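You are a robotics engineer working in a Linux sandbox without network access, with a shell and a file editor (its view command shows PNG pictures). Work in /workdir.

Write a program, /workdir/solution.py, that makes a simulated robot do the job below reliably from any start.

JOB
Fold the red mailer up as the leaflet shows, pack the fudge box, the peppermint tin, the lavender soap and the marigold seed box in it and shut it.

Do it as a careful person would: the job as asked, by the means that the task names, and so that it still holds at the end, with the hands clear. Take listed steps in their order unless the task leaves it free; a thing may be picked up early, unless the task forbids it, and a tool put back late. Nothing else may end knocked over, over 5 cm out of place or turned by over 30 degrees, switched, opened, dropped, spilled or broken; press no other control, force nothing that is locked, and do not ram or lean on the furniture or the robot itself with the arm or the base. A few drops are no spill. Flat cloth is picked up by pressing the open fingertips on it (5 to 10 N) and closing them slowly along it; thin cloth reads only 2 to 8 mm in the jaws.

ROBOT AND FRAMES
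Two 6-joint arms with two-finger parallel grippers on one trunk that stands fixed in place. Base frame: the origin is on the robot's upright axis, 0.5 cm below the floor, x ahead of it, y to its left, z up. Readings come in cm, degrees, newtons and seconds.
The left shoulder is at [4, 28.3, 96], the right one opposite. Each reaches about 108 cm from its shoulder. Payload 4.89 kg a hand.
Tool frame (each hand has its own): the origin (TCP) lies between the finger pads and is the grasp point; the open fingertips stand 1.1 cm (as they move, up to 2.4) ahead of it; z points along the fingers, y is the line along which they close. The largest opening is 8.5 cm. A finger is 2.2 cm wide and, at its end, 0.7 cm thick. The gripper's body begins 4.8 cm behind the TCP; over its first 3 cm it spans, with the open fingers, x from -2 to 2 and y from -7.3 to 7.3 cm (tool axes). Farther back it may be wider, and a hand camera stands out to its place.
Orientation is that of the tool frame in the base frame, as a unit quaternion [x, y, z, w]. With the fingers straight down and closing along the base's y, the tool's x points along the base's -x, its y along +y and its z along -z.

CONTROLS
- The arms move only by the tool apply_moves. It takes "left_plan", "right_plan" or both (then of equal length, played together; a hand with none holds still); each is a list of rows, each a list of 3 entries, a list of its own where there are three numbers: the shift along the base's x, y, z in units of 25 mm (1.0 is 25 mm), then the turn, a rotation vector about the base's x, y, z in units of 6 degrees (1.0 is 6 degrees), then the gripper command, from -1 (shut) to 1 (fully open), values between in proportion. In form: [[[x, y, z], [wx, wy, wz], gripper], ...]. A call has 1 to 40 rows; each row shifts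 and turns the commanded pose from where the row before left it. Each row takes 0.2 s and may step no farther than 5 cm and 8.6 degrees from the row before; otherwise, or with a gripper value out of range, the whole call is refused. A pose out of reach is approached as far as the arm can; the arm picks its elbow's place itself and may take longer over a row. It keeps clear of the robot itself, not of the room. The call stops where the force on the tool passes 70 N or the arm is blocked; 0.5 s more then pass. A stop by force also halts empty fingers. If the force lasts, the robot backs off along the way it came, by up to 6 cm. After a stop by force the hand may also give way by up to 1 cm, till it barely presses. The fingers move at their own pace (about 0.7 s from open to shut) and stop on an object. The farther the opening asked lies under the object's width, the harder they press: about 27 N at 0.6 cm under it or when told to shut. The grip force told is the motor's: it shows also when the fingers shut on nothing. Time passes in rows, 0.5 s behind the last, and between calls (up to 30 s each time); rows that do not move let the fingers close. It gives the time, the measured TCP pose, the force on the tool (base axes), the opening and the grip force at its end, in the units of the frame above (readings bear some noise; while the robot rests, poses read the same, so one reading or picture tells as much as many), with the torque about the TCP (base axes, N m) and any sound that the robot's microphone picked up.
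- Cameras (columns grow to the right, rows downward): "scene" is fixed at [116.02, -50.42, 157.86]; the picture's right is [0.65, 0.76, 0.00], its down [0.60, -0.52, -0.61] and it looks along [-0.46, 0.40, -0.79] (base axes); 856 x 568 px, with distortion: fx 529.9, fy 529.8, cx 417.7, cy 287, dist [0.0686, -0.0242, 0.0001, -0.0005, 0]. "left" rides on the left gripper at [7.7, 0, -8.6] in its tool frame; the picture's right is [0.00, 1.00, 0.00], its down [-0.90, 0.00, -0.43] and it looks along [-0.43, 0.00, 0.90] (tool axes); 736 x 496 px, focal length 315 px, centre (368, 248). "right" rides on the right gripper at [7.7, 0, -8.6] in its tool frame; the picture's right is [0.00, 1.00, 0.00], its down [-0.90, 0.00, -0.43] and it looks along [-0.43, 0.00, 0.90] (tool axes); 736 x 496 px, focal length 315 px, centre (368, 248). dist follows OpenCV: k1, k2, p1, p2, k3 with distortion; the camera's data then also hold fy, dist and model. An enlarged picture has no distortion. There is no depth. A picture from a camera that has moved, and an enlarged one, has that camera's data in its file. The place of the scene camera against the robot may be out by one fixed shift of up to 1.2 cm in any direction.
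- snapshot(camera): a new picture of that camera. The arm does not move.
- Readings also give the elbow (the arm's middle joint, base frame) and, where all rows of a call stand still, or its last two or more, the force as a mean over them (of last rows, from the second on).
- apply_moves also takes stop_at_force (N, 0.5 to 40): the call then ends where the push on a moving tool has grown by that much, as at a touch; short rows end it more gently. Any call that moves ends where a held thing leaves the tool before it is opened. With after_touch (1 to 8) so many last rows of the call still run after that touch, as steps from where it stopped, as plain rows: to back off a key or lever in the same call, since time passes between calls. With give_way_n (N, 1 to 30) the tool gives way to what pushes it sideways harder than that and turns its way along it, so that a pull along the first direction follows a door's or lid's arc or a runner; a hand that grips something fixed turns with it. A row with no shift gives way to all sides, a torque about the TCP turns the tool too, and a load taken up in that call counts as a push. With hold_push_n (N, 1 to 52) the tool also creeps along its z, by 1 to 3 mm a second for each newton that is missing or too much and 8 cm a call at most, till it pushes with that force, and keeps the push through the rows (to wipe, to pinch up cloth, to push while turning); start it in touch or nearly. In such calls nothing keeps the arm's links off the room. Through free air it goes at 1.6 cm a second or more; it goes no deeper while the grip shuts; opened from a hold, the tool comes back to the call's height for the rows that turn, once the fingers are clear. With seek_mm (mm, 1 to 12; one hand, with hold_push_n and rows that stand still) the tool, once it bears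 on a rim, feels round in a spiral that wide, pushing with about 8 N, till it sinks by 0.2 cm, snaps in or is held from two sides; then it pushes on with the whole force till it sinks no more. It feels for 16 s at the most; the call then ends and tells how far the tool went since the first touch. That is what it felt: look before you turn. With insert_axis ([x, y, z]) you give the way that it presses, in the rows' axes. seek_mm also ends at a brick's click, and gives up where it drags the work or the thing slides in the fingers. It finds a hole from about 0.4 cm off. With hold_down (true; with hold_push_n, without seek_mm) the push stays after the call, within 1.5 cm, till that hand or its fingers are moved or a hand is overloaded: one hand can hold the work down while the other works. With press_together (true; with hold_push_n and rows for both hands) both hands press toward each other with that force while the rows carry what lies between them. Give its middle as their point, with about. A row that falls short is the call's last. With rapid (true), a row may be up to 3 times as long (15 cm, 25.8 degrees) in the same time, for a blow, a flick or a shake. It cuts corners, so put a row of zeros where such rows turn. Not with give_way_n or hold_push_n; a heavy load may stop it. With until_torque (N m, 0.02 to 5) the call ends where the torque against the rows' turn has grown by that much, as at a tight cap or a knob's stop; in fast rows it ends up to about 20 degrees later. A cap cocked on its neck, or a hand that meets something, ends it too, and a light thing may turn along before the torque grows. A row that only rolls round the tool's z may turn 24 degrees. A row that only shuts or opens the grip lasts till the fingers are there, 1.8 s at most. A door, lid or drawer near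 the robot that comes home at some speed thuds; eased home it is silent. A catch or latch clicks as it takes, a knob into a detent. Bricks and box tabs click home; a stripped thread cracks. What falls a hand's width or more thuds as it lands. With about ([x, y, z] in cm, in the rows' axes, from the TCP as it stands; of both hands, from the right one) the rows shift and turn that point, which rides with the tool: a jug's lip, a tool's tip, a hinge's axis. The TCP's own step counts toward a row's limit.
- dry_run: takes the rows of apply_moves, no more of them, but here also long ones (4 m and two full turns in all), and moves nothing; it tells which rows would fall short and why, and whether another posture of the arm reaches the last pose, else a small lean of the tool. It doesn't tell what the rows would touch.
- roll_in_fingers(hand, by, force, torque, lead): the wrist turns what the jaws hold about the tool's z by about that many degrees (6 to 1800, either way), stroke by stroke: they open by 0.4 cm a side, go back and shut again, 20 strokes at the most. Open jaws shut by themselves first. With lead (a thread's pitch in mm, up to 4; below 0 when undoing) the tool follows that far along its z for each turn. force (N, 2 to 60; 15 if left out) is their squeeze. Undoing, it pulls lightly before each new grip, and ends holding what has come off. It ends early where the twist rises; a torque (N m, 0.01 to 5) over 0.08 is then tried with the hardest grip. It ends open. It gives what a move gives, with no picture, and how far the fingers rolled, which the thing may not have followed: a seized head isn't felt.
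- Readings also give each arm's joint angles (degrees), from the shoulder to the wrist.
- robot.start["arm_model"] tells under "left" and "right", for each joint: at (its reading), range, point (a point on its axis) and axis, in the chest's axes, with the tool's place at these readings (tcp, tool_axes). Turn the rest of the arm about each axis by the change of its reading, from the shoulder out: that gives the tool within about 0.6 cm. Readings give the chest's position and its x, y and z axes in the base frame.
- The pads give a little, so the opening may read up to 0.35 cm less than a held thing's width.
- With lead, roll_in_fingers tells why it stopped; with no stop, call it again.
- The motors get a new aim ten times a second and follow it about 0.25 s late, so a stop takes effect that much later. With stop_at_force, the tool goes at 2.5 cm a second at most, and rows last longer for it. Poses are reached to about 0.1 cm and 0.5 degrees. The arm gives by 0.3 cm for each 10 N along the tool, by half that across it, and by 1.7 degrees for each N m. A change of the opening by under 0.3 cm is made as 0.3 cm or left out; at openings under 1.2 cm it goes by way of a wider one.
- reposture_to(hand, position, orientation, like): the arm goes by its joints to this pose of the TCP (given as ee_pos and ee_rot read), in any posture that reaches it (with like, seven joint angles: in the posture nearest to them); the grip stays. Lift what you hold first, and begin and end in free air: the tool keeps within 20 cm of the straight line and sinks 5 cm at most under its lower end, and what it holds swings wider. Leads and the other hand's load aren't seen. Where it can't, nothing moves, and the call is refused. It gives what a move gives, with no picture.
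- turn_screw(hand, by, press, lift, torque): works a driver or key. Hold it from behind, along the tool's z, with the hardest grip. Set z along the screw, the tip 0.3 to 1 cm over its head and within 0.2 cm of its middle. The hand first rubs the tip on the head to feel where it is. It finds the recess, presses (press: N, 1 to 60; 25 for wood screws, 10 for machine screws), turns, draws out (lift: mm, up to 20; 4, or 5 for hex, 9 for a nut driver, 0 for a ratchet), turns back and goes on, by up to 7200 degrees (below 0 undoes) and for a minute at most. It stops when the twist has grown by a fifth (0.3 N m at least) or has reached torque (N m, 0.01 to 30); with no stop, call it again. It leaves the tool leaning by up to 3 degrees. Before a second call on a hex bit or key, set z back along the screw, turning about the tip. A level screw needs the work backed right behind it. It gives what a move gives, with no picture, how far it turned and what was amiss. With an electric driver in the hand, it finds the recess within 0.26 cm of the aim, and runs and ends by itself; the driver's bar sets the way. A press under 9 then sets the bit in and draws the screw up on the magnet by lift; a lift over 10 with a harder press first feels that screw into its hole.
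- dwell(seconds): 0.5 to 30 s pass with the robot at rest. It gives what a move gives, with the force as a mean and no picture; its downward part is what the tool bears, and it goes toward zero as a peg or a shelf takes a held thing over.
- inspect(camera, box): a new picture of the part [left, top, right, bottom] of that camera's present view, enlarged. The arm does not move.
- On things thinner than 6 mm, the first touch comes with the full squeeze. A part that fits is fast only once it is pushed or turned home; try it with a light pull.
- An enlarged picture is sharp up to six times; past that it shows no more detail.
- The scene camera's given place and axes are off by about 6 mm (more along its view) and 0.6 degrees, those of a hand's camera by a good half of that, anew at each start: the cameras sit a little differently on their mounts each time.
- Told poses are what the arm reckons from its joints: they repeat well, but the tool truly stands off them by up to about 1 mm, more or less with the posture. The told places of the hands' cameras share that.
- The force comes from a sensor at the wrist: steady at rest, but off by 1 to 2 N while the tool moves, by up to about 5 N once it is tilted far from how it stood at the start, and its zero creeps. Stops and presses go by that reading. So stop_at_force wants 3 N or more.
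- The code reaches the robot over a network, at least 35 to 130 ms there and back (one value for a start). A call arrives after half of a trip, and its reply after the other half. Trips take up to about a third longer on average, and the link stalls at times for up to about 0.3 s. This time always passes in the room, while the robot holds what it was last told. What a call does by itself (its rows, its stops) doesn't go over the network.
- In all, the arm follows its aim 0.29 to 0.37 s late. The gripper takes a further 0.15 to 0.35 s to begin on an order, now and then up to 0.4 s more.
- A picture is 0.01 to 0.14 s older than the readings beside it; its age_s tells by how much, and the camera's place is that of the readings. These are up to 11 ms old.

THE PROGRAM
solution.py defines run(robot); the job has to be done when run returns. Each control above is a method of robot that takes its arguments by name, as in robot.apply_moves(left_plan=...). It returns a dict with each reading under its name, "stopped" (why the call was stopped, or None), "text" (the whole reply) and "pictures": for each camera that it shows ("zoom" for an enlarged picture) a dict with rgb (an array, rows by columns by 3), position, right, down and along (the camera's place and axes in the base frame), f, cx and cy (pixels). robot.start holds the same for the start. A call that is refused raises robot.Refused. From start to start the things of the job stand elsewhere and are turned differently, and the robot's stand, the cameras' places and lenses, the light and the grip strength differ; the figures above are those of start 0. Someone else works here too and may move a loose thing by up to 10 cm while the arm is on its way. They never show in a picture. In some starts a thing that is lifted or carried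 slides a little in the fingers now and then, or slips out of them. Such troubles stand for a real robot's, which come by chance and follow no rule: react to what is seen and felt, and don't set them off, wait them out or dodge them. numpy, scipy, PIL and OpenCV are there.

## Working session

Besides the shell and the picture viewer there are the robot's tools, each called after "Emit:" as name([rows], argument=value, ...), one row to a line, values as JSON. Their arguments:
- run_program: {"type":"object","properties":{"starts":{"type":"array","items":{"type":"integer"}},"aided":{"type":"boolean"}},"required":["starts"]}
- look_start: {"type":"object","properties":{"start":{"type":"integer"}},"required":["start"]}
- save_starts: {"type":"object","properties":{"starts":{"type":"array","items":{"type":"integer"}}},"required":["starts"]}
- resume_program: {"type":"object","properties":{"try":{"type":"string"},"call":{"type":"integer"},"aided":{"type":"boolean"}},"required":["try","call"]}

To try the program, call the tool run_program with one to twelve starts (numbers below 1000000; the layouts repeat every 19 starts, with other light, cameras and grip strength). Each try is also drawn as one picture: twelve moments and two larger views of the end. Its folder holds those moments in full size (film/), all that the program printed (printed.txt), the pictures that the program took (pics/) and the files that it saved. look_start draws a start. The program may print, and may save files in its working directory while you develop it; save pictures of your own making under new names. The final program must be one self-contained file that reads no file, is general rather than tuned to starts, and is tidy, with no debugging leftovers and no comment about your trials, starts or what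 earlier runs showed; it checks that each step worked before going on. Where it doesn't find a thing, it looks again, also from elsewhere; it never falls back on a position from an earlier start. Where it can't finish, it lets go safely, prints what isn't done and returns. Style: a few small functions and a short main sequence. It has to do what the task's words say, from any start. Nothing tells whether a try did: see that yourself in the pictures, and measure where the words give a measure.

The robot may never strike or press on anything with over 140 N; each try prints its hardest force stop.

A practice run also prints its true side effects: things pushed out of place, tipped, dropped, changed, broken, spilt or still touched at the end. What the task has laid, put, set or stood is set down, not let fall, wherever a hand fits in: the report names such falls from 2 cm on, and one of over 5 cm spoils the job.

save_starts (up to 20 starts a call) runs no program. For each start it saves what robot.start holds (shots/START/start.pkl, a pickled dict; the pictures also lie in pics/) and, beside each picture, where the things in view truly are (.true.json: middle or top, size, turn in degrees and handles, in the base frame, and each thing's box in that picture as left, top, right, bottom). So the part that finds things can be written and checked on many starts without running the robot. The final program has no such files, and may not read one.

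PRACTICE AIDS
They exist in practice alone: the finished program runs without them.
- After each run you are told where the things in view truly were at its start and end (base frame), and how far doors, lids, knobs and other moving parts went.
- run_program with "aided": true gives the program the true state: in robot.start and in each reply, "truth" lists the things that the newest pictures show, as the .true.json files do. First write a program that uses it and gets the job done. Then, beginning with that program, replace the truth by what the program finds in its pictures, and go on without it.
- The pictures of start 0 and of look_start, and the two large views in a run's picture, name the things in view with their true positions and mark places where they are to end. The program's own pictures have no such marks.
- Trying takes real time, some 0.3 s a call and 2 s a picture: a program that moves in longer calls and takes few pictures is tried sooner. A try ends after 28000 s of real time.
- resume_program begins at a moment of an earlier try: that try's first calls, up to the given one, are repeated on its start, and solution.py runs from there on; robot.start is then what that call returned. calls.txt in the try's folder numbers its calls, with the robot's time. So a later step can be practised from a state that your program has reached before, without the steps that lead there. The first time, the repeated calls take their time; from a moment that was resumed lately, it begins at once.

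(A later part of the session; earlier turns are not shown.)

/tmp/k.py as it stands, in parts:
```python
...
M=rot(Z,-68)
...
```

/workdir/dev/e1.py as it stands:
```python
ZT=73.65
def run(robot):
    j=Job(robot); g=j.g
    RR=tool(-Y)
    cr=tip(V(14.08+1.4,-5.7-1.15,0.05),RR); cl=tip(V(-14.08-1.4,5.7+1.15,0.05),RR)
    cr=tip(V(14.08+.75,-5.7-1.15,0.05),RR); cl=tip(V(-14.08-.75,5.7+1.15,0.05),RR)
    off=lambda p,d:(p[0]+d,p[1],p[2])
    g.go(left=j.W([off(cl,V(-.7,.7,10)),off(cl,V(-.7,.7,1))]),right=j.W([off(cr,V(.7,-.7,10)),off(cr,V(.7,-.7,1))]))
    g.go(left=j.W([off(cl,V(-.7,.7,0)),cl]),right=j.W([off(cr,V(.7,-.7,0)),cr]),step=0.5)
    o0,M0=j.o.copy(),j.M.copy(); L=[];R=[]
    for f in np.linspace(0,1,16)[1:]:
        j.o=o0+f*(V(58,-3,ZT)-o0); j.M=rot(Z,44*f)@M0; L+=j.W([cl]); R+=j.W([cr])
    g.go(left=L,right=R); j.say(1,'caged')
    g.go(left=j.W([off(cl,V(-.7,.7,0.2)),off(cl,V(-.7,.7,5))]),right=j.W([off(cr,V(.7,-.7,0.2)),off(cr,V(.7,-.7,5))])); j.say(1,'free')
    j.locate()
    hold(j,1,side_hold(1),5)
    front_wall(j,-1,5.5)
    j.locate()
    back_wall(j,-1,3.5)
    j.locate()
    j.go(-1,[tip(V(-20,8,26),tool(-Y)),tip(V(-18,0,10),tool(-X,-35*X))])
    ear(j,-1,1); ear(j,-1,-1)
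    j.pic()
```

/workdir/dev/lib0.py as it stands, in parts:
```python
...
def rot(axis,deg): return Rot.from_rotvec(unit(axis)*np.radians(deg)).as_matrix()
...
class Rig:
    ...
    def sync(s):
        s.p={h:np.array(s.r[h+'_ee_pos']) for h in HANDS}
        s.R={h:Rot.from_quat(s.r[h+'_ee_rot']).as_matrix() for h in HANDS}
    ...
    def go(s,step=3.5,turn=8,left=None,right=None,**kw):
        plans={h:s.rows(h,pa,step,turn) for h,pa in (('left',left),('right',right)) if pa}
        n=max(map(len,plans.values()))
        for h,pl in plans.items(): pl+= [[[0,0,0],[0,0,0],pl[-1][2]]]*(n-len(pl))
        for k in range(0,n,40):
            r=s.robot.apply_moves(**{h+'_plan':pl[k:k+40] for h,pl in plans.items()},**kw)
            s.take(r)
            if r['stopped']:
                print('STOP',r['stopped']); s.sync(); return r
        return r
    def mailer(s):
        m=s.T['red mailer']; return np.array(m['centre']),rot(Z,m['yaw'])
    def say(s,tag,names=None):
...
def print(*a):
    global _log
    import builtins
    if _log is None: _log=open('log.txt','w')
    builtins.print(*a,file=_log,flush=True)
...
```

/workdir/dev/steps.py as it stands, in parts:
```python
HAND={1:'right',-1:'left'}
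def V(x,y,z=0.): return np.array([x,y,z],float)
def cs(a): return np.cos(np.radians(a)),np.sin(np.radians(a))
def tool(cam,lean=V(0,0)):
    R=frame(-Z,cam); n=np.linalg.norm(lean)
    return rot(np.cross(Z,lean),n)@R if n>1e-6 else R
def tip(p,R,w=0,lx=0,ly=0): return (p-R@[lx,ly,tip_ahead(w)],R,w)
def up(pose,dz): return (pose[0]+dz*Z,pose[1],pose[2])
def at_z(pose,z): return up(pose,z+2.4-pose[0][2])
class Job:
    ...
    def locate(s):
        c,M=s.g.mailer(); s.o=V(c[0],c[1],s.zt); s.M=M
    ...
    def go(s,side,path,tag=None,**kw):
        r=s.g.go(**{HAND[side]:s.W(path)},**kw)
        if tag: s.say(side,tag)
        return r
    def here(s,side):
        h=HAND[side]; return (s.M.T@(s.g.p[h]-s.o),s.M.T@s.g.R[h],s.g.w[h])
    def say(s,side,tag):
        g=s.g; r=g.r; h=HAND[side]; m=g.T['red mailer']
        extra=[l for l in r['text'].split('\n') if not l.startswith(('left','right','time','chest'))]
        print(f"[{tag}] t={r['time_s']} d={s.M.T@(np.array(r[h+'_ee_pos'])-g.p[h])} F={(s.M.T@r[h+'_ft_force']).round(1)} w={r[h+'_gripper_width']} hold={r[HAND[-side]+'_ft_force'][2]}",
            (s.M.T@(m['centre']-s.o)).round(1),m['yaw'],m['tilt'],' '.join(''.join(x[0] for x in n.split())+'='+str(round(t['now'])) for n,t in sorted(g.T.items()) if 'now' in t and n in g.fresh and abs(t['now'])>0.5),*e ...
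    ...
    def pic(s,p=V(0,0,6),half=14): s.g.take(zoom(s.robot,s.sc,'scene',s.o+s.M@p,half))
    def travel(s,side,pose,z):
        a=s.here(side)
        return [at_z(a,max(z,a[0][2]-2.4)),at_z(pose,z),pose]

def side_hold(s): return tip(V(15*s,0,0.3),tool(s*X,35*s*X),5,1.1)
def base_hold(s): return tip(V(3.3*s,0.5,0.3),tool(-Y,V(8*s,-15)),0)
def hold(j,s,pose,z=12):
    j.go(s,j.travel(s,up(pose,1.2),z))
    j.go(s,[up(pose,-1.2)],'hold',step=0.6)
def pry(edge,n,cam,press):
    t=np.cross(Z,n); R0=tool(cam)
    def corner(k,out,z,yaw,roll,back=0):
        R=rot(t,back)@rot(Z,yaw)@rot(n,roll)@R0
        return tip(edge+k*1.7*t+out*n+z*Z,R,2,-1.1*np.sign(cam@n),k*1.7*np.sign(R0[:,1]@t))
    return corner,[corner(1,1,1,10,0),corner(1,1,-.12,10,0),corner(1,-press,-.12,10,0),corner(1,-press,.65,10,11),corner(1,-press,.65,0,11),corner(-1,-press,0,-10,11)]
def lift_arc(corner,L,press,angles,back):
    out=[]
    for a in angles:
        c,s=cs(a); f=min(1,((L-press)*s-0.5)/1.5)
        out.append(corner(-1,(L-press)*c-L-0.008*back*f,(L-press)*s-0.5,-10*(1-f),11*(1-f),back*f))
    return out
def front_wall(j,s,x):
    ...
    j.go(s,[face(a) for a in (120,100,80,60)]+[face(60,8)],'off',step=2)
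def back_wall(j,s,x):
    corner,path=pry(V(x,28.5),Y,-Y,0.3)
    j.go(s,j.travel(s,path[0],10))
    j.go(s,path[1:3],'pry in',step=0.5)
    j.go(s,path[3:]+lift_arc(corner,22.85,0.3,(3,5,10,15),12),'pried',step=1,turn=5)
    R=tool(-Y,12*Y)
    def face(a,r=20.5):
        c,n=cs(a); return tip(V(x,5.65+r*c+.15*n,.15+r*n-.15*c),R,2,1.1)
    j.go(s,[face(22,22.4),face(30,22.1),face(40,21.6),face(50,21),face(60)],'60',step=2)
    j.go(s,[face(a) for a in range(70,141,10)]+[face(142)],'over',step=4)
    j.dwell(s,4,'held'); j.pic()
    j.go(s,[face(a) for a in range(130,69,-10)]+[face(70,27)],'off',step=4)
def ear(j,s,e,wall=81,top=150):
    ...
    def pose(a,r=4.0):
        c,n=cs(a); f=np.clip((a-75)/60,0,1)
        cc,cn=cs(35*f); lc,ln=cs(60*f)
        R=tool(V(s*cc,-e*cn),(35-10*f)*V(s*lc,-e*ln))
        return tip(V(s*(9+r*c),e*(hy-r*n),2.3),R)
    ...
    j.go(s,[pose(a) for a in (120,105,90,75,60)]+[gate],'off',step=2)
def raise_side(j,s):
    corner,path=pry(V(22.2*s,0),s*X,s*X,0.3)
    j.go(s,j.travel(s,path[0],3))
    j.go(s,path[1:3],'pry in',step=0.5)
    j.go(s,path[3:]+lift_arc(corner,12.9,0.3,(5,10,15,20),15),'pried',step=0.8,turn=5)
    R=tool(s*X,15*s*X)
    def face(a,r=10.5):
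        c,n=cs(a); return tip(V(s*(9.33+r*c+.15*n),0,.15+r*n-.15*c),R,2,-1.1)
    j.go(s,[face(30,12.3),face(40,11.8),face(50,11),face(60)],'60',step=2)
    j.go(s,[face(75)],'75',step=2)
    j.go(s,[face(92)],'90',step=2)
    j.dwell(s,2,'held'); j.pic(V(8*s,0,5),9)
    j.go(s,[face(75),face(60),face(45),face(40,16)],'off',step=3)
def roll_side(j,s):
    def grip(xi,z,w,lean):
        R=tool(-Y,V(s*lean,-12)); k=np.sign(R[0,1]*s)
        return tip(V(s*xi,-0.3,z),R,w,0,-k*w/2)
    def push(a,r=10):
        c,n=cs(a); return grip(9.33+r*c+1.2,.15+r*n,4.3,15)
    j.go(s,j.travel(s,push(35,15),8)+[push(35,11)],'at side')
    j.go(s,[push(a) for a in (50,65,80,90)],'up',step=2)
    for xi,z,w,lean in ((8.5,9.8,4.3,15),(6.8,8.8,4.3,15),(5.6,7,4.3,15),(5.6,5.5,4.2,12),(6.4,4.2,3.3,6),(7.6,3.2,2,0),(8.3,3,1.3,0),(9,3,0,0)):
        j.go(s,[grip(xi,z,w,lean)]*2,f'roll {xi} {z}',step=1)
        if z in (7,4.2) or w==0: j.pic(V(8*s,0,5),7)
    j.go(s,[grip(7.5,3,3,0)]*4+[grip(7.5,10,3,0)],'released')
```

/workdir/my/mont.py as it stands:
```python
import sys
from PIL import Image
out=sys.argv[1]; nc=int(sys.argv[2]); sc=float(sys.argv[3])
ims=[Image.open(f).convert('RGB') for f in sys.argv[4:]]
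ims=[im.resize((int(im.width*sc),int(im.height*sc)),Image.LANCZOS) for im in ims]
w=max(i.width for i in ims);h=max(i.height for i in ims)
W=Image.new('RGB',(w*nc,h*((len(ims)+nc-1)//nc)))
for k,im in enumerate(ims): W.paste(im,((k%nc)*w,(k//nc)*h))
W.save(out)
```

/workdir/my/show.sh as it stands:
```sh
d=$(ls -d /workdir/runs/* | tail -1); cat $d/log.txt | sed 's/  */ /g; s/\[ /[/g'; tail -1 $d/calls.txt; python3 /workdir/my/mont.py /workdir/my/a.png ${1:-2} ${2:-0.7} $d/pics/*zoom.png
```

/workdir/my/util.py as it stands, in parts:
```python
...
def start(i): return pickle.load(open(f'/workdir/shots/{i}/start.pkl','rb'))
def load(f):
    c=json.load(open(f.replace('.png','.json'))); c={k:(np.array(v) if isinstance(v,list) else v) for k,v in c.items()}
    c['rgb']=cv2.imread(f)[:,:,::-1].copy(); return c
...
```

```bash
cd /workdir && cat > my/fake.py <<'EOF'
"""offline run of solution.py: reach and hand-hand clearance. usage: fake.py x y yaw [lastrun]"""
import sys,pickle,builtins,numpy as np
ns={}; exec(open('/workdir/solution.py').read(),ns); exec(open('/workdir/dev/kin.py').read(),ns)
ns['print']=lambda *a:None
Rot=ns['Rot']
class F:
    def __init__(s):
        s.start=pickle.load(open('/workdir/shots/55/start.pkl','rb')); s.n=0
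        s.start['truth']=[dict(name='red mailer',centre=[float(sys.argv[1]),float(sys.argv[2]),73.8],yaw=float(sys.argv[3]),tilt=0)]
        s.p={h:np.array(s.start[h+'_ee_pos']) for h in('left','right')}; s.R={h:Rot.from_quat(s.start[h+'_ee_rot']).as_matrix() for h in s.p}; s.w={h:8.5 for h in s.p}
    def reply(s):
        r=dict(s.start); s.n+=1
        for h in s.p: r[h+'_ee_pos']=s.p[h].tolist(); r[h+'_ee_rot']=Rot.from_matrix(s.R[h]).as_quat().tolist(); r[h+'_gripper_width']=s.w[h]
        return r
    def dwell(s,**k): return s.reply()
    inspect=snapshot=dwell
    def apply_moves(s,left_plan=None,right_plan=None,**k):
        gap=reach=99;q6=0;q5=0;q4=[999,-999];low=99
        for i in range(len(left_plan or right_plan)):
            S=[]
            for h,sd,pl in(('left',-1,left_plan),('right',1,right_plan)):
                if pl:
                    d,rv,g=pl[i]; s.p[h]=s.p[h]+2.5*np.array(d); s.R[h]=Rot.from_rotvec(np.radians(6*np.array(rv))).as_matrix()@s.R[h]; s.w[h]=(g+1)*4.25
                    q,_,m=ns['arm'](sd,s.p[h],s.R[h]); reach=min(reach,m); q6=max(q6,abs(q[5])); q5=max(q5,abs(q[4]-90)); q4=[min(q4[0],q[3]),max(q4[1],q[3])]
                S.append(ns['spheres'](sd,s.p[h],s.R[h],s.w[h]))
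                low=min(low,(S[-1][0][:15,2]-S[-1][1][:15]).min()-73.65)
            D=np.linalg.norm(S[0][0][:,None]-S[1][0],axis=-1)-S[0][1][:,None]-S[1][1]
            if D.min()<gap: gap=D.min(); who=np.unravel_index(D.argmin(),D.shape)
        if gap<1.5 or reach<1.5 or q6>165 or q5>70 or q4[0]<-55 or q4[1]>260 or low<1.5:
            import traceback; st=[f'{f.name}:{f.lineno}' for f in traceback.extract_stack()[1:-1] if f.name!='go']
            builtins.print(s.n+1,st,f'gap {gap:.1f} {int(who[0]),int(who[1])} reach {reach:.1f} q6 {q6:.0f} q5 {q5:.0f} q4 {q4[0]:.0f} {q4[1]:.0f} low {low:.1f}')
        return s.reply()
f=F(); ns['run'](f); builtins.print('calls',f.n)
EOF
python3 - <<'EOF'
s=open('/workdir/dev/steps.py').read()
s=s.replace("def side_hold(s): return tip(V(15*s,0,0.3),tool(s*X,35*s*X),5,1.1)","def side_hold(s): return tip(V(17.5*s,0,0.3),tool(s*X,25*s*X),7.5,1.1)")
s=s.replace("def base_hold(s): return tip(V(3.3*s,0.5,0.3),tool(-Y,V(8*s,-15)),0)","def base_hold(s): return tip(V(2.5*s,0,0.3),tool(-Y,V(0,-15)),2.5,1.1)\ndef wide_hold(e,x,y,lean): return tip(V(x,y,0.3),tool(e*Y,lean*e*Y),6,1.1)")
s=s.replace("j.go(s,[up(pose,-1.2)],'hold',step=0.6)","j.go(s,[up(pose,-1.4)],'hold',step=0.6)")
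s=s.replace("""def pry(edge,n,cam,press):
    t=np.cross(Z,n); R0=tool(cam)
    def corner(k,out,z,yaw,roll,back=0):
""","""def pry(edge,n,cam,press,m=1):
    t=np.cross(Z,n); R0=tool(cam)
    def corner(k,out,z,yaw,roll,back=0):
        k,yaw,roll=m*k,m*yaw,m*roll
""")
a=s.index("def back_wall"); b=s.index("def ear")
s=s[:a]+'''def back_face(x,a,r=20.5):
    c,n=cs(a); return tip(V(x,5.65+r*c+.15*n,.15+r*n-.15*c),tool(-Y,12*Y),2,1.1)
def back_wall(j,s,x):
    corner,path=pry(V(x,28.5),Y,-Y,0.35,s)
    j.go(s,j.travel(s,path[0],10))
    j.go(s,path[1:3],'pry in',step=0.5)
    j.go(s,path[3:]+lift_arc(corner,22.85,0.35,(3,5,10,15),12),'pried',step=1,turn=5)
    face=lambda *a:back_face(x,*a)
    j.go(s,[face(22,22.4),face(30,22.1),face(40,21.6),face(50,21),face(60),face(75)],'75',step=3)
    j.go(s,[face(60),face(45),face(30),face(20)],'back',step=4)
def back_over(j,s,x):
    face=lambda *a:back_face(x,*a)
    j.go(s,[face(a) for a in range(30,141,10)]+[face(142)],'over',step=4)
    j.dwell(s,4,'held'); j.pic()
    j.go(s,[face(a) for a in range(130,69,-10)]+[face(70,27)],'off',step=4)
'''+s[b:]
s=s.replace("extra=[l for l in r['text'].split('\\n') if not l.startswith(('left','right','time','chest'))]","extra=[l[:150] for l in r['text'].split('\\n') if not l.startswith(('left_','right_','time','chest','stops so'))]")
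open('/workdir/dev/steps.py','w').write(s)
s=open('/workdir/dev/e1.py').read()
a=s.index("    hold(j,1,side_hold")
s=s[:a].replace("V(58,-3,ZT)","V(57,-2,ZT)")+'''    hold(j,-1,wide_hold(1,3.5,3.5,35),5)
    front_wall(j,1,3.5)
    j.locate()
    j.go(-1,[up(j.here(-1),5),tip(V(-5,22,8),tool(-X))])
    hold(j,1,wide_hold(-1,-2,0.5,15),9)
    back_wall(j,-1,-3.5)
    hold(j,1,side_hold(1),9)
    j.locate()
    back_over(j,-1,-3.5)
    j.locate()
    j.go(-1,[tip(V(-20,8,26),tool(-Y)),tip(V(-18,0,10),tool(-X,-35*X))])
    ear(j,-1,1); ear(j,-1,-1)
    j.pic()
'''
open('/workdir/dev/e1.py','w').write(s)
s=open('/workdir/dev/lib0.py').read()
s=s.replace("print('STOP',r['stopped']); s.sync(); return r","print('STOP',r['stopped']); s.sync()\n                if 'stop_at_force' not in kw: raise RuntimeError('stop')\n                return r\n            if any(np.linalg.norm(s.p[h]-r[h+'_ee_pos'])>2.5 for h in plans) and k+40>=n: print(r['text']); raise RuntimeError('short')")
open('/workdir/dev/lib0.py','w').write(s)
EOF
cat dev/lib0.py dev/steps.py dev/e1.py > solution.py; python3 my/fake.py 57 -2 -65
```

```text
5 ['run:201', 'hold:106'] gap 2.3 (22, 14) reach 12.1 q6 179 q5 24 q4 89 142 low 4.8
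calls 40
```

```bash
cd /workdir && python3 - <<'EOF'
s=open('/workdir/dev/steps.py').read()
s=s.replace("""        return [at_z(a,max(z,a[0][2]-2.4)),at_z(pose,z),pose]
""","""        A,B=at_z(a,max(z,a[0][2]-2.4)),at_z(pose,max(z,pose[0][2]-2.4))
        base=s.M.T@(V(6,-42*side,96)-s.o)
        def split(q):
            zz=-q[1][:,2]; h=np.hypot(zz[0],zz[1]); lean=V(zz[0],zz[1])/(h+1e-9)*np.degrees(np.arctan2(h,zz[2]))
            x=(rot(np.cross(Z,lean),-np.linalg.norm(lean))@q[1] if h>1e-6 else q[1])[:,0]
            b=base-q[0]; b0=np.degrees(np.arctan2(-b[1],-b[0]))+180
            return np.r_[q[0],lean,b0+(np.degrees(np.arctan2(x[1],x[0]))-b0+180)%360-180]
        u,v=split(A),split(B); out=[A]
        n=int(1+max(abs(u[6]-v[6]),np.linalg.norm(u[3:6]-v[3:6]))//40)
        for k in range(1,n):
            m=u+(v-u)*k/n; out.append((m[:3],tool(V(*cs(m[6])),m[3:6]),pose[2]))
        return out+[B,pose]
""")
open('/workdir/dev/steps.py','w').write(s)
EOF
cat dev/lib0.py dev/steps.py dev/e1.py > solution.py; python3 my/fake.py 57 -2 -65
```

```text
calls 40
```

Emit:
run_program(starts=[55], aided=true)

```text
start 55: the program ran to its end; ended at 112 s after 40 calls; force stops 0; side effects: gift box right inner is still touched; picture: runs/012_start55/film.png
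truly, at the start (base frame, cm): red mailer middle [54.5, 0.7, 73.8], turned -109.0 degrees; fudge box middle [34.1, -12.2, 74.6], turned 161.0 degrees; red mailer inside top [54.8, 0.6, 74.0], turned -109.0 degrees; peppermint tin middle [37.5, 14.6, 74.5], turned 40.0 degrees; lavender soap middle [94.4, 14.3, 74.7], turned -48.0 degrees; marigold seed box middle [105.2, -10.5, 74.5], turned 95.0 degrees; mailer leaflet middle [72.0, 36.1, 86.9], turned -4.0 degrees; red mailer left inner wall middle [60.8, 19.0, 73.8], turned to 0.0 degrees (shut 90.0, open 0.0); red mailer left wall top middle [59.7, 15.8, 73.8], turned to 0.0 degrees (shut 90.0, open 0.0); red mailer right inner wall middle [48.1, -17.7, 73.8], turned to -0.0 degrees (shut 90.0, open 0.0); red mailer left outer wall middle [58.6, 12.5, 73.8], turned to -0.0 degrees (shut 90.0, open 0.0); red mailer left front ear middle [50.0, 14.4, 73.8], turned to -0.0 degrees (shut 90.0, open 0.0); red mailer right back ear middle [58.9, -13.0, 73.8], turned to 0.0 degrees (shut 90.0, open 0.0); red mailer right wall top middle [49.2, -14.4, 73.8], turned to -0.0 degrees (shut 90.0, open 0.0); red mailer right lid wing middle [67.5, -15.0, 73.8], turned to 0.0 degrees (shut 90.0, open 0.0); red mailer right outer wall middle [50.4, -11.1, 73.8], turned to -0.0 degrees (shut 90.0, open 0.0)
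truly, at the end (base frame, cm): red mailer middle [57.5, -2.0, 73.8], turned -65.0 degrees; fudge box middle [31.3, -6.9, 74.6], turned 159.0 degrees; red mailer inside top [57.9, -1.8, 74.0], turned -65.0 degrees; peppermint tin middle [37.5, 14.6, 74.5], turned 40.0 degrees; lavender soap middle [94.4, 14.3, 74.7], turned -48.0 degrees; marigold seed box middle [105.2, -10.5, 74.5], turned 95.0 degrees; red mailer right wall top middle [64.2, -16.5, 73.8], turned to -0.3 degrees (shut 90.0, open 0.0); red mailer right inner wall middle [65.6, -19.6, 73.8], turned to 0.3 degrees (shut 90.0, open 0.0); red mailer left inner wall middle [49.4, 15.7, 73.8], turned to 0.0 degrees (shut 90.0, open 0.0); red mailer right outer wall middle [62.7, -13.4, 73.8], turned to -0.0 degrees (shut 90.0, open 0.0); red mailer left wall top middle [50.8, 12.5, 73.8], turned to 0.0 degrees (shut 90.0, open 0.0); red mailer left outer wall middle [52.3, 9.4, 73.8], turned to 0.0 degrees (shut 90.0, open 0.0); red mailer right front ear middle [56.1, -15.3, 76.6], turned to 0.0 degrees (shut 90.0, open 0.0); red mailer right back ear middle [70.2, -8.8, 73.8], turned to 0.0 degrees (shut 90.0, open 0.0); red mailer left front ear middle [49.6, 4.3, 77.6], turned to 88.5 degrees (shut 90.0, open 0.0); red mailer left back ear middle [60.6, 12.1, 73.8], turned to 0.0 degrees (shut 90.0, open 0.0)
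truly, parts that move: red mailer left inner wall turns from 90 (shut) to 0 (open) degrees: 0 at the start, 0 to 0 on the way, 0 at the end; red mailer left wall top turns from 90 (shut) to 0 (open) degrees: 0 at the start, 0 to 0 on the way, 0 at the end; red mailer right inner wall turns from 90 (shut) to 0 (open) degrees: -0 at the start, -0 to 0.3 on the way, 0.3 at the end; red mailer left outer wall turns from 90 (shut) to 0 (open) degrees: -0 at the start, -0 to -0 on the way, 0 at the end; red mailer left front ear turns from 90 (shut) to 0 (open) degrees: -0 at the start, -0 to 154 on the way, 88.5 at the end; red mailer right back ear turns from 90 (shut) to 0 (open) degrees: 0 at the start, 0 to 0 on the way, 0 at the end; red mailer right wall top turns from 90 (shut) to 0 (open) degrees: -0 at the start, -0.3 to -0 on the way, -0.3 at the end; red mailer right lid wing turns from 90 (shut) to 0 (open) degrees: 0 at the start, 0 to 0 on the way, 0 at the end
```

```bash
cd /workdir && sh my/show.sh 2 0.7
```

```text
[caged] t=8.3 d=[-0. -0.04 0.03] F=[-0.5 -0.2 0.2] w=0.0 hold=0.3 [0.1 -0. 0.1] -65.0 0 left joints allow a turn about the tool's z of: [210.0, -130.0] right joints allow a turn about the tool's z of: [180.0, -160.0]
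[free] t=9.7 d=[-0.01 -0.04 0.09] F=[-0.2 0.1 0.3] w=0.0 hold=1.0 [0.1 -0. 0.1] -65.0 0 left joints allow a turn about the tool's z of: [210.0, -130.0] right joints allow a turn about the tool's z of: [190.0, -160.0]
[hold] t=17.9 d=[0.14 0.06 1.28] F=[-1.8 -6.1 29.3] w=6.07 hold=0.1 [0. 0.1 0.1] -65.0 0 left joints allow a turn about the tool's z of: [30.0, -310.0]
[pry in] t=22.4 d=[0.01 -0.19 0.07] F=[-0.6 -4.2 1.9] w=2.0 hold=30.0 [0.1 0.2 0.1] -65.0 0 right joints allow a turn about the tool's z of: [180.0, -160.0]
[pried] t=26.8 d=[-0.03 -0.27 -0.03] F=[0. -8.2 -1.3] w=2.0 hold=28.4 [0.1 0.4 0.1] -65.0 0 fw=26 right joints allow a turn about the tool's z of: [170.0, -170.0]
[over] t=29.2 d=[-0.03 -0.03 0.22] F=[0.2 -2.2 3.5] w=2.0 hold=27.9 [0.1 0.5 0.1] -65.0 0 fw=130 right joints allow a turn about the tool's z of: [170.0, -170.0]
[held] t=33.8 d=[-0.03 -0.02 0.2 ] F=[0.3 -1.6 3. ] w=2.0 hold=28.1 [0.1 0.5 0.1] -65.0 0 fw=131
[off] t=35.8 d=[0.02 -0.1 0.05] F=[-0.4 -0. -0.6] w=2.0 hold=28.1 [0.1 0.5 0.1] -65.0 0 fw=75 right joints allow a turn about the tool's z of: [170.0, -170.0]
[hold] t=43.7 d=[-0.02 0.06 1.21] F=[0.5 -5.6 25.5] w=6.1 hold=0.6 [-0.1 -0.2 0.1] -65.0 0 fw=75 right joints allow a turn about the tool's z of: [170.0, -170.0]
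[pry in] t=49.7 d=[0.09 0.12 0.28] F=[0.3 8.5 1.6] w=2.0 hold=25.8 [-0.1 -0.2 0.1] -65.0 0 fw=75 left joints allow a turn about the tool's z of: [200.0, -150.0]
[pried] t=55.0 d=[0.07 -0.12 0.07] F=[0.5 -0. 0.3] w=2.0 hold=25.5 [-0.1 -0.2 0.1] -65.0 0 fw=75 left joints allow a turn about the tool's z of: [200.0, -140.0]
[75] t=58.2 d=[0.07 -0.09 0.07] F=[0.1 -0. -0.1] w=2.0 hold=25.5 [-0.1 -0.2 0.1] -65.0 0 fw=75 left joints allow a turn about the tool's z of: [210.0, -130.0]
[back] t=60.4 d=[0.11 -0.11 0.13] F=[0.4 0.1 0.7] w=2.0 hold=26.1 [-0.1 -0.2 0.1] -65.0 0 fw=75 left joints allow a turn about the tool's z of: [210.0, -140.0]
[hold] t=66.5 d=[-0.02 0.12 1.17] F=[-4.8 -4.2 26.7] w=7.62 hold=-0.1 [-0.1 -0.2 0.1] -65.0 0 fw=75 right joints allow a turn about the tool's z of: [290.0, -60.0]
[over] t=69.9 d=[-0. -0.12 0.06] F=[0.4 -0.3 0.3] w=2.0 hold=26.6 [0. 0. 0.1] -65.0 0 fw=75 left joints allow a turn about the tool's z of: [230.0, -120.0]
[held] t=74.5 d=[0.01 -0.1 0.08] F=[0.4 -0.3 0.3] w=2.0 hold=27.3 [0. 0. 0.1] -65.0 0 fw=75
[off] t=77.4 d=[0.05 -0.15 0.08] F=[0.1 -0.4 0. ] w=2.0 hold=26.6 [0. 0. 0.1] -65.0 0 fw=75 left joints allow a turn about the tool's z of: [210.0, -130.0]
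[behind] t=83.9 d=[0.11 -0.09 0.12] F=[-2.6 0.6 -3. ] w=0.0 hold=26.5 [0. 0. 0.1] -65.0 0 left joints allow a turn about the tool's z of: [110.0, -230.0]
[ear 90] t=86.3 d=[0.07 -0.1 0.05] F=[-2.3 0.1 -2.6] w=0.0 hold=26.4 [0. 0. 0.1] -65.0 0 left joints allow a turn about the tool's z of: [120.0, -220.0]
[ear over] t=88.9 d=[0.11 -0.11 0.11] F=[-2.1 0.1 -1. ] w=0.0 hold=26.4 [0. 0. 0.1] -65.0 0 left joints allow a turn about the tool's z of: [170.0, -180.0]
[held] t=93.4 d=[0.12 -0.12 0.11] F=[-2.3 0.4 -1.2] w=0.0 hold=26.6 [0. 0. 0.1] -65.0 0 
[off] t=96.9 d=[0.12 -0.05 0.1 ] F=[-2.2 0.3 -2.6] w=0.0 hold=26.6 [0. 0. 0.1] -65.0 0 left joints allow a turn about the tool's z of: [110.0, -230.0]
[behind] t=98.9 d=[0.07 -0.14 0.06] F=[-2.4 0.7 -2.9] w=0.0 hold=26.9 [0. 0. 0.1] -65.0 0 fw=75 left joints allow a turn about the tool's z of: [130.0, -220.0]
[ear 90] t=101.1 d=[0.06 -0.07 0.13] F=[-3.6 -0.8 -2.7] w=0.0 hold=26.3 [0.1 0.3 0.1] -66.0 0 fw=88 lfe=90 left joints allow a turn about the tool's z of: [120.0, -220.0]
[ear over] t=103.5 d=[0.1 -0.07 0.07] F=[-0.5 0.7 -0.7] w=0.0 hold=26.4 [0.1 0.2 0.1] -65.0 0 fw=68 lfe=154 left joints allow a turn about the tool's z of: [90.0, -250.0]
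[held] t=108.0 d=[0.08 -0.09 0.12] F=[-0.1 0.6 -0.6] w=0.0 hold=25.9 [0.1 0.2 0.1] -65.0 0 fw=67 lfe=153
[off] t=111.5 d=[0.14 -0.07 0.09] F=[-1.6 0.3 -3.1] w=0.0 hold=26.1 [0.1 0.2 0.1] -65.0 0 lfe=88 left joints allow a turn about the tool's z of: [110.0, -230.0]
40 111.6 s inspect
```

View /workdir/my/a.png

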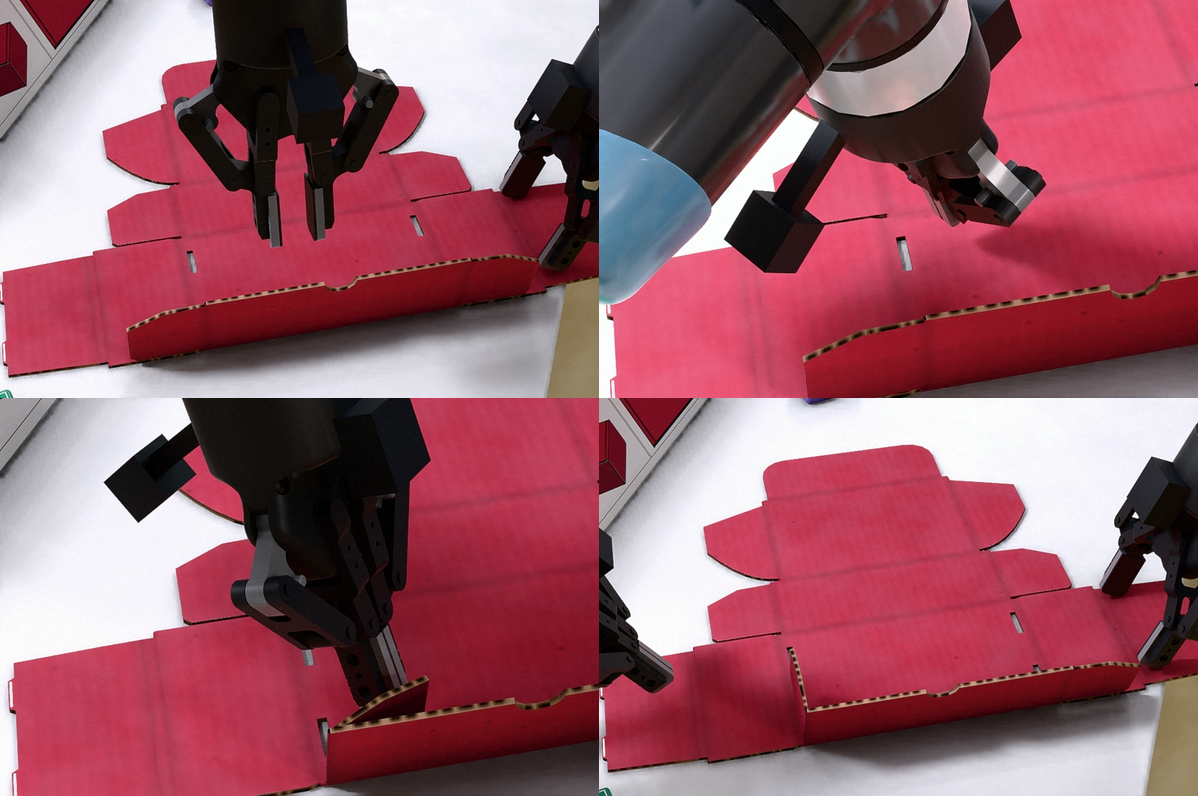

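```bash
cd /workdir && python3 - <<'EOF'
s=open('/workdir/dev/steps.py').read()
s=s.replace("('left_','right_','time','chest','stops so')","('left_','right_','time','chest','stops so','left joints','right joints')")
s=s.replace("corner(1,1,-.12,10,0),corner(1,-press,-.12,10,0)","corner(1,1,-.35,10,0),corner(1,-press,-.35,10,0)")
s=s.replace("d={s.M.T@(np.array(r[h+'_ee_pos'])-g.p[h])} F={(s.M.T@r[h+'_ft_force']).round(1)}","d={(s.M.T@(np.array(r[h+'_ee_pos'])-g.p[h])*10).round().astype(int)} F={(s.M.T@r[h+'_ft_force']).round().astype(int)}")
open('/workdir/dev/steps.py','w').write(s)
EOF
cat > dev/e2.py <<'EOF'
ZT=73.65
def run(robot):
    j=Job(robot); g=j.g
    j.go(-1,[up(j.here(-1),5),tip(V(-5,22,8),tool(-X))])
    hold(j,1,wide_hold(-1,-2,0.5,15),9)
    j.locate()
    back_wall(j,-1,-3.5)
    hold(j,1,side_hold(1),9)
    j.locate()
    back_over(j,-1,-3.5)
    j.locate()
    j.go(-1,[tip(V(-20,8,26),tool(-Y)),tip(V(-18,0,10),tool(-X,-35*X))])
    ear(j,-1,1); ear(j,-1,-1)
    hold(j,-1,side_hold(-1),3)
    j.go(1,[up(j.here(1),4)])
    j.locate()
    ear(j,1,1); ear(j,1,-1)
    j.pic()
EOF
cat dev/lib0.py dev/steps.py dev/e2.py > solution.py; python3 my/fake.py 57 -2 -65; sed -n 10,14p runs/012_start55/calls.txt
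```

```text
calls 43
10 29.2 s apply_moves
11 33.8 s dwell
12 35.8 s apply_moves
13 39.4 s apply_moves
14 41.9 s apply_moves
```

Emit:
resume_program(try="012_start55", call=12, aided=true)

```text
start 55: the program crashed; ended at 61 s after 10 calls; force stops 0; side effects: gift box flap is still touched; picture: runs/013_start55/film.png
truly, at the start (base frame, cm): red mailer middle [54.5, 0.7, 73.8], turned -109.0 degrees; fudge box middle [34.1, -12.2, 74.6], turned 161.0 degrees; red mailer inside top [54.8, 0.6, 74.0], turned -109.0 degrees; peppermint tin middle [37.5, 14.6, 74.5], turned 40.0 degrees; lavender soap middle [94.4, 14.3, 74.7], turned -48.0 degrees; marigold seed box middle [105.2, -10.5, 74.5], turned 95.0 degrees; mailer leaflet middle [72.0, 36.1, 86.9], turned -4.0 degrees; red mailer left inner wall middle [60.8, 19.0, 73.8], turned to 0.0 degrees (shut 90.0, open 0.0); red mailer left wall top middle [59.7, 15.8, 73.8], turned to 0.0 degrees (shut 90.0, open 0.0); red mailer right inner wall middle [48.1, -17.7, 73.8], turned to -0.0 degrees (shut 90.0, open 0.0); red mailer left outer wall middle [58.6, 12.5, 73.8], turned to -0.0 degrees (shut 90.0, open 0.0); red mailer left front ear middle [50.0, 14.4, 73.8], turned to -0.0 degrees (shut 90.0, open 0.0); red mailer right back ear middle [58.9, -13.0, 73.8], turned to 0.0 degrees (shut 90.0, open 0.0); red mailer right wall top middle [49.2, -14.4, 73.8], turned to -0.0 degrees (shut 90.0, open 0.0); red mailer right lid wing middle [67.5, -15.0, 73.8], turned to 0.0 degrees (shut 90.0, open 0.0); red mailer right outer wall middle [50.4, -11.1, 73.8], turned to -0.0 degrees (shut 90.0, open 0.0)
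truly, at the end (base frame, cm): red mailer middle [57.2, -2.1, 74.0], turned -65.0 degrees; fudge box middle [31.3, -6.9, 74.6], turned 159.0 degrees; red mailer inside top [57.6, -1.9, 74.1], turned -65.0 degrees; peppermint tin middle [37.5, 14.6, 74.5], turned 40.0 degrees; lavender soap middle [94.4, 14.3, 74.7], turned -48.0 degrees; red mailer tuck flap middle [79.8, 8.6, 78.3], turned to 0.3 degrees (shut 90.0, open 0.0); red mailer front wall middle [51.4, -4.8, 77.2], turned to 74.4 degrees (shut 90.0, open 0.0); red mailer lid middle [72.7, 5.2, 75.6], turned to 18.9 degrees (shut 90.0, open 0.0); red mailer left lid wing middle [68.3, 14.8, 75.6], turned to 0.0 degrees (shut 90.0, open 0.0); red mailer back wall middle [65.2, 1.7, 73.8], turned to 1.6 degrees (shut 90.0, open 0.0); red mailer left front ear middle [46.6, 5.6, 77.1], turned to 0.0 degrees (shut 90.0, open 0.0); red mailer left outer wall middle [51.9, 9.3, 74.0], turned to 0.1 degrees (shut 90.0, open 0.0); red mailer left back ear middle [60.2, 12.0, 73.8], turned to 0.0 degrees (shut 90.0, open 0.0); red mailer right front ear middle [56.3, -15.2, 77.1], turned to 0.0 degrees (shut 90.0, open 0.0); red mailer left wall top middle [50.4, 12.4, 74.0], turned to 0.0 degrees (shut 90.0, open 0.0); red mailer right lid wing middle [77.3, -4.3, 75.6], turned to 0.0 degrees (shut 90.0, open 0.0)
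truly, parts that move: red mailer left inner wall turns from 90 (shut) to 0 (open) degrees: 0 at the start, 0 to 0 on the way, 0 at the end; red mailer left wall top turns from 90 (shut) to 0 (open) degrees: 0 at the start, 0 to 0 on the way, 0 at the end; red mailer right inner wall turns from 90 (shut) to 0 (open) degrees: -0 at the start, -0 to -0 on the way, 0 at the end; red mailer left outer wall turns from 90 (shut) to 0 (open) degrees: -0 at the start, -0 to 0.1 on the way, 0.1 at the end; red mailer left front ear turns from 90 (shut) to 0 (open) degrees: -0 at the start, -0 to -0 on the way, 0 at the end; red mailer right back ear turns from 90 (shut) to 0 (open) degrees: 0 at the start, 0 to 0 on the way, 0 at the end; red mailer right wall top turns from 90 (shut) to 0 (open) degrees: -0 at the start, -0 to -0 on the way, 0 at the end; red mailer right lid wing turns from 90 (shut) to 0 (open) degrees: 0 at the start, 0 to 0 on the way, 0 at the end
Traceback (most recent call last):
  File "solution.py", line 204, in run
    hold(j,1,side_hold(1),9)
    ~~~~^^^^^^^^^^^^^^^^^^^^
  File "solution.py", line 117, in hold
    j.go(s,j.travel(s,up(pose,1.2),z))
    ~~~~^^^^^^^^^^^^^^^^^^^^^^^^^^^^^^
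  File "solution.py", line 84, in go
    r=s.g.go(**{HAND[side]:s.W(path)},**kw)
  File "solution.py", line 43, in go
    if 'stop_at_force' not in kw: raise RuntimeError('stop')
                                  ^^^^^^^^^^^^^^^^^^^^^^^^^^
RuntimeError: stop
```

```bash
cd /workdir && sh my/show.sh 3 0.55
```

```text
[hold] t=43.8 d=[0 1 12] F=[0 -6 28] w=6.1 hold=0.5 [-0.1 -0.2 0.1] -65.0 0 fw=75
[pry in] t=49.8 d=[0 3 4] F=[-1 18 26] w=2.0 hold=27.3 [0. 0. 0.1] -65.0 0 fw=75
[pried] t=54.2 d=[-2 0 -9] F=[-2 14 3] w=2.0 hold=27.1 [0.1 -0.4 0.1] -65.0 0 bw=1 fw=74 l=12 tf=10
[75] t=57.4 d=[-1 -5 -12] F=[1 1 0] w=2.0 hold=26.6 [0. -0.1 0.1] -65.0 0 bw=18 fw=74 l=73 tf=5
[back] t=59.7 d=[-1 -6 -12] F=[1 -1 1] w=2.0 hold=26.5 [0. -0.1 0.1] -65.0 0 fw=74 l=19
STOP stopped in row 3 (right hand): the held thing left the tool; the commanded pose is now the measured one
22 61.0 s apply_movesTraceback (most recent call last):
  File "/workdir/my/mont.py", line 4, in <module>
    ims=[Image.open(f).convert('RGB') for f in sys.argv[4:]]
         ~~~~~~~~~~^^^
    fp = builtins.open(filename, "rb")
FileNotFoundError: [Errno 2] No such file or directory: '/workdir/runs/013_start55/pics/*zoom.png'
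```

View /workdir/my/a.png

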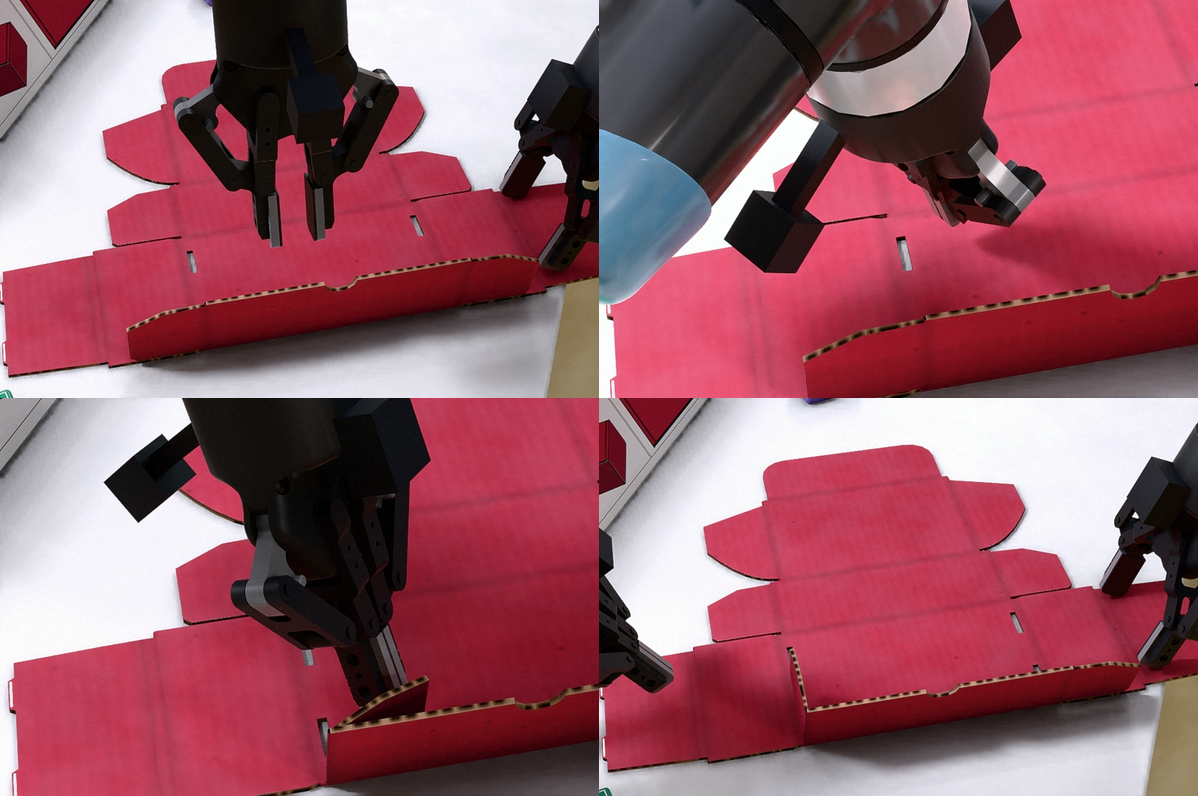

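```bash
cd /workdir && python3 - <<'EOF'
s=open('/workdir/dev/steps.py').read()
a=s.index("def hold("); b=s.index("def ear")
s=s[:a]+'''def lag(j,s): return j.M.T@(np.array(j.g.r[HAND[s]+'_ee_pos'])-j.g.p[HAND[s]])
def force(j,s): return j.M.T@j.g.r[HAND[s]+'_ft_force']
def hold(j,s,pose,z=12):
    j.go(s,j.travel(s,up(pose,1.2),z))
    j.go(s,[up(pose,-1.3)],'hold',step=0.7)
def release(j,s,dz=2.5):
    p,R,w=j.here(s)
    try: j.go(s,[(p+1.0*Z,R,w),(p+dz*Z,R,w+0.6)],step=0.8)
    except RuntimeError: j.go(s,[(p+dz*Z,R,w+0.6)],step=0.8)
    if np.linalg.norm(lag(j,s))>0.35: j.g.p[HAND[s]]=np.array(j.g.r[HAND[s]+'_ee_pos']); print('resync')
class Flap:
    def __init__(f,hinge,n,L,cam,lean,m=1):
        f.H,f.n,f.L,f.cam,f.lean,f.m=hinge,n,L,cam,lean,m; f.t=np.cross(Z,n)
    def point(f,a,r):
        c,s=cs(a); return f.H+(r*c+.15*s)*f.n+(.15+r*s-.15*c)*Z
    def corner(f,k,p,yaw,roll,lean=0,depth=0):
        k,yaw,roll=f.m*k,f.m*yaw,f.m*roll; R0=tool(f.cam)
        R=rot(f.t,lean)@rot(Z,yaw)@rot(f.n,roll)@R0
        return tip(p+k*1.7*f.t+depth*R[:,2],R,2,-1.1*np.sign(f.cam@f.n),k*1.7*np.sign(R0[:,1]@f.t))
    def push(f,a,depth=2):
        if a<90-f.lean: return f.corner(1,f.point(a,f.L),0,0,f.lean,depth)
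        return f.corner(1,f.point(a,f.L-depth),0,0,f.lean)
def pry(j,s,f,z=10,press=0.22):
    e=f.point(0,f.L); n=f.n
    j.go(s,j.travel(s,f.corner(1,e+n+Z,10,0),z)); d0=lag(j,s); F0=force(j,s)
    j.go(s,[f.corner(1,e+n-.4*Z,10,0),f.corner(1,e-.5*n-.4*Z,10,0)],'pry in',step=0.5)
    d=lag(j,s)-d0; print('  edge',round(d@n-.5,2),'table',round(d[2]-.4,2),'F',(force(j,s)-F0).round(1))
    f.H=f.H+(d@n-.5)*n+(d[2]-.4)*Z; r=f.L-press; e=f.point(0,r)
    j.go(s,[f.corner(1,e-.15*Z,10,0),f.corner(1,e+.55*Z,10,11)],'roll',step=0.6,turn=5)
    path=[f.corner(1,e+.55*Z,0,11),f.corner(-1,e-.1*Z,-10,11)]
    for h,k in ((1,.3),(1.6,.7),(2.2,1)):
        path.append(f.corner(-1,f.point(np.degrees(np.arcsin(h/r)),r),-10*(1-k),11*(1-k),f.lean*k,.55))
    j.go(s,path,'pried',step=0.6,turn=5)
    j.go(s,[f.corner(1,f.point(a,r),0,0,f.lean,.55) for a in range(10,46,5) if r*cs(a)[1]>2.4],'45',step=2.5)
def front_wall(j,s,x):
    f=Flap(V(x,-5.65),-Y,6.25,-Y,25); pry(j,s,f,press=.3)
    j.go(s,[f.push(55,1.2)]+[f.push(a,1.6) for a in (70,85,100,115,128,141)],'over',step=1.5)
    j.dwell(s,4,'held')
    j.go(s,[f.push(a,1.6) for a in (120,100,80,66)]+[f.push(55,-2)],'off',step=2)
def back_flap(s,x): return Flap(V(x,5.65),Y,22.8,-Y,12,s)
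def back_wall(j,s,x):
    f=back_flap(s,x); pry(j,s,f)
    j.go(s,[f.push(55,1),f.push(65,1.6),f.push(75)],'75',step=3)
    j.go(s,[f.push(a) for a in (60,45,30,20)],'back',step=4)
def back_over(j,s,x):
    f=back_flap(s,x)
    j.go(s,[f.push(a) for a in range(30,111,10)]+[f.push(120,5),f.push(130,9),f.push(137,12),f.push(142,13)],'over',step=4)
    j.dwell(s,4,'held'); j.pic()
    j.go(s,[f.push(130,9),f.push(120,5)]+[f.push(a) for a in range(110,69,-10)]+[f.push(70,-4)],'off',step=4)
'''+s[b:]
a=s.index("def raise_side"); b=s.index("def roll_side")
s=s[:a]+'''def raise_side(j,s):
    f=Flap(V(9.33*s,0),s*X,12.82,s*X,20); pry(j,s,f,3)
    j.go(s,[f.push(55,1),f.push(65,1.6),f.push(75)],'75',step=2)
    j.go(s,[f.push(92)],'90',step=2)
    j.dwell(s,2,'held'); j.pic(V(8*s,0,5),9); j.say(s,'seen')
    j.go(s,[f.push(a) for a in (75,60,45,35)]+[f.push(35,-2)],'off',step=3)
'''+s[b:]
open('/workdir/dev/steps.py','w').write(s)
EOF
cat > dev/e2.py <<'EOF'
ZT=73.65
def run(robot):
    j=Job(robot); g=j.g
    release(j,-1)
    j.go(-1,[up(j.here(-1),5),tip(V(-5,22,8),tool(-X))])
    hold(j,1,wide_hold(-1,-2,0.5,15),9)
    j.locate()
    back_wall(j,-1,-3.5)
    release(j,1)
    hold(j,1,side_hold(1),9)
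    j.locate()
    back_over(j,-1,-3.5)
    j.locate()
    j.go(-1,[tip(V(-20,8,26),tool(-Y)),tip(V(-18,0,10),tool(-X,-35*X))])
    ear(j,-1,1); ear(j,-1,-1)
    release(j,1)
    hold(j,-1,side_hold(-1),3)
    j.locate()
    ear(j,1,1); ear(j,1,-1)
    release(j,-1)
    j.pic(); j.say(1,'end')
EOF
cat dev/lib0.py dev/steps.py dev/e2.py > solution.py; python3 my/fake.py 57 -2 -65; sed -i 's/^d=/rm -f \/workdir\/my\/a.png; d=/' my/show.sh
```

```text
calls 48
```

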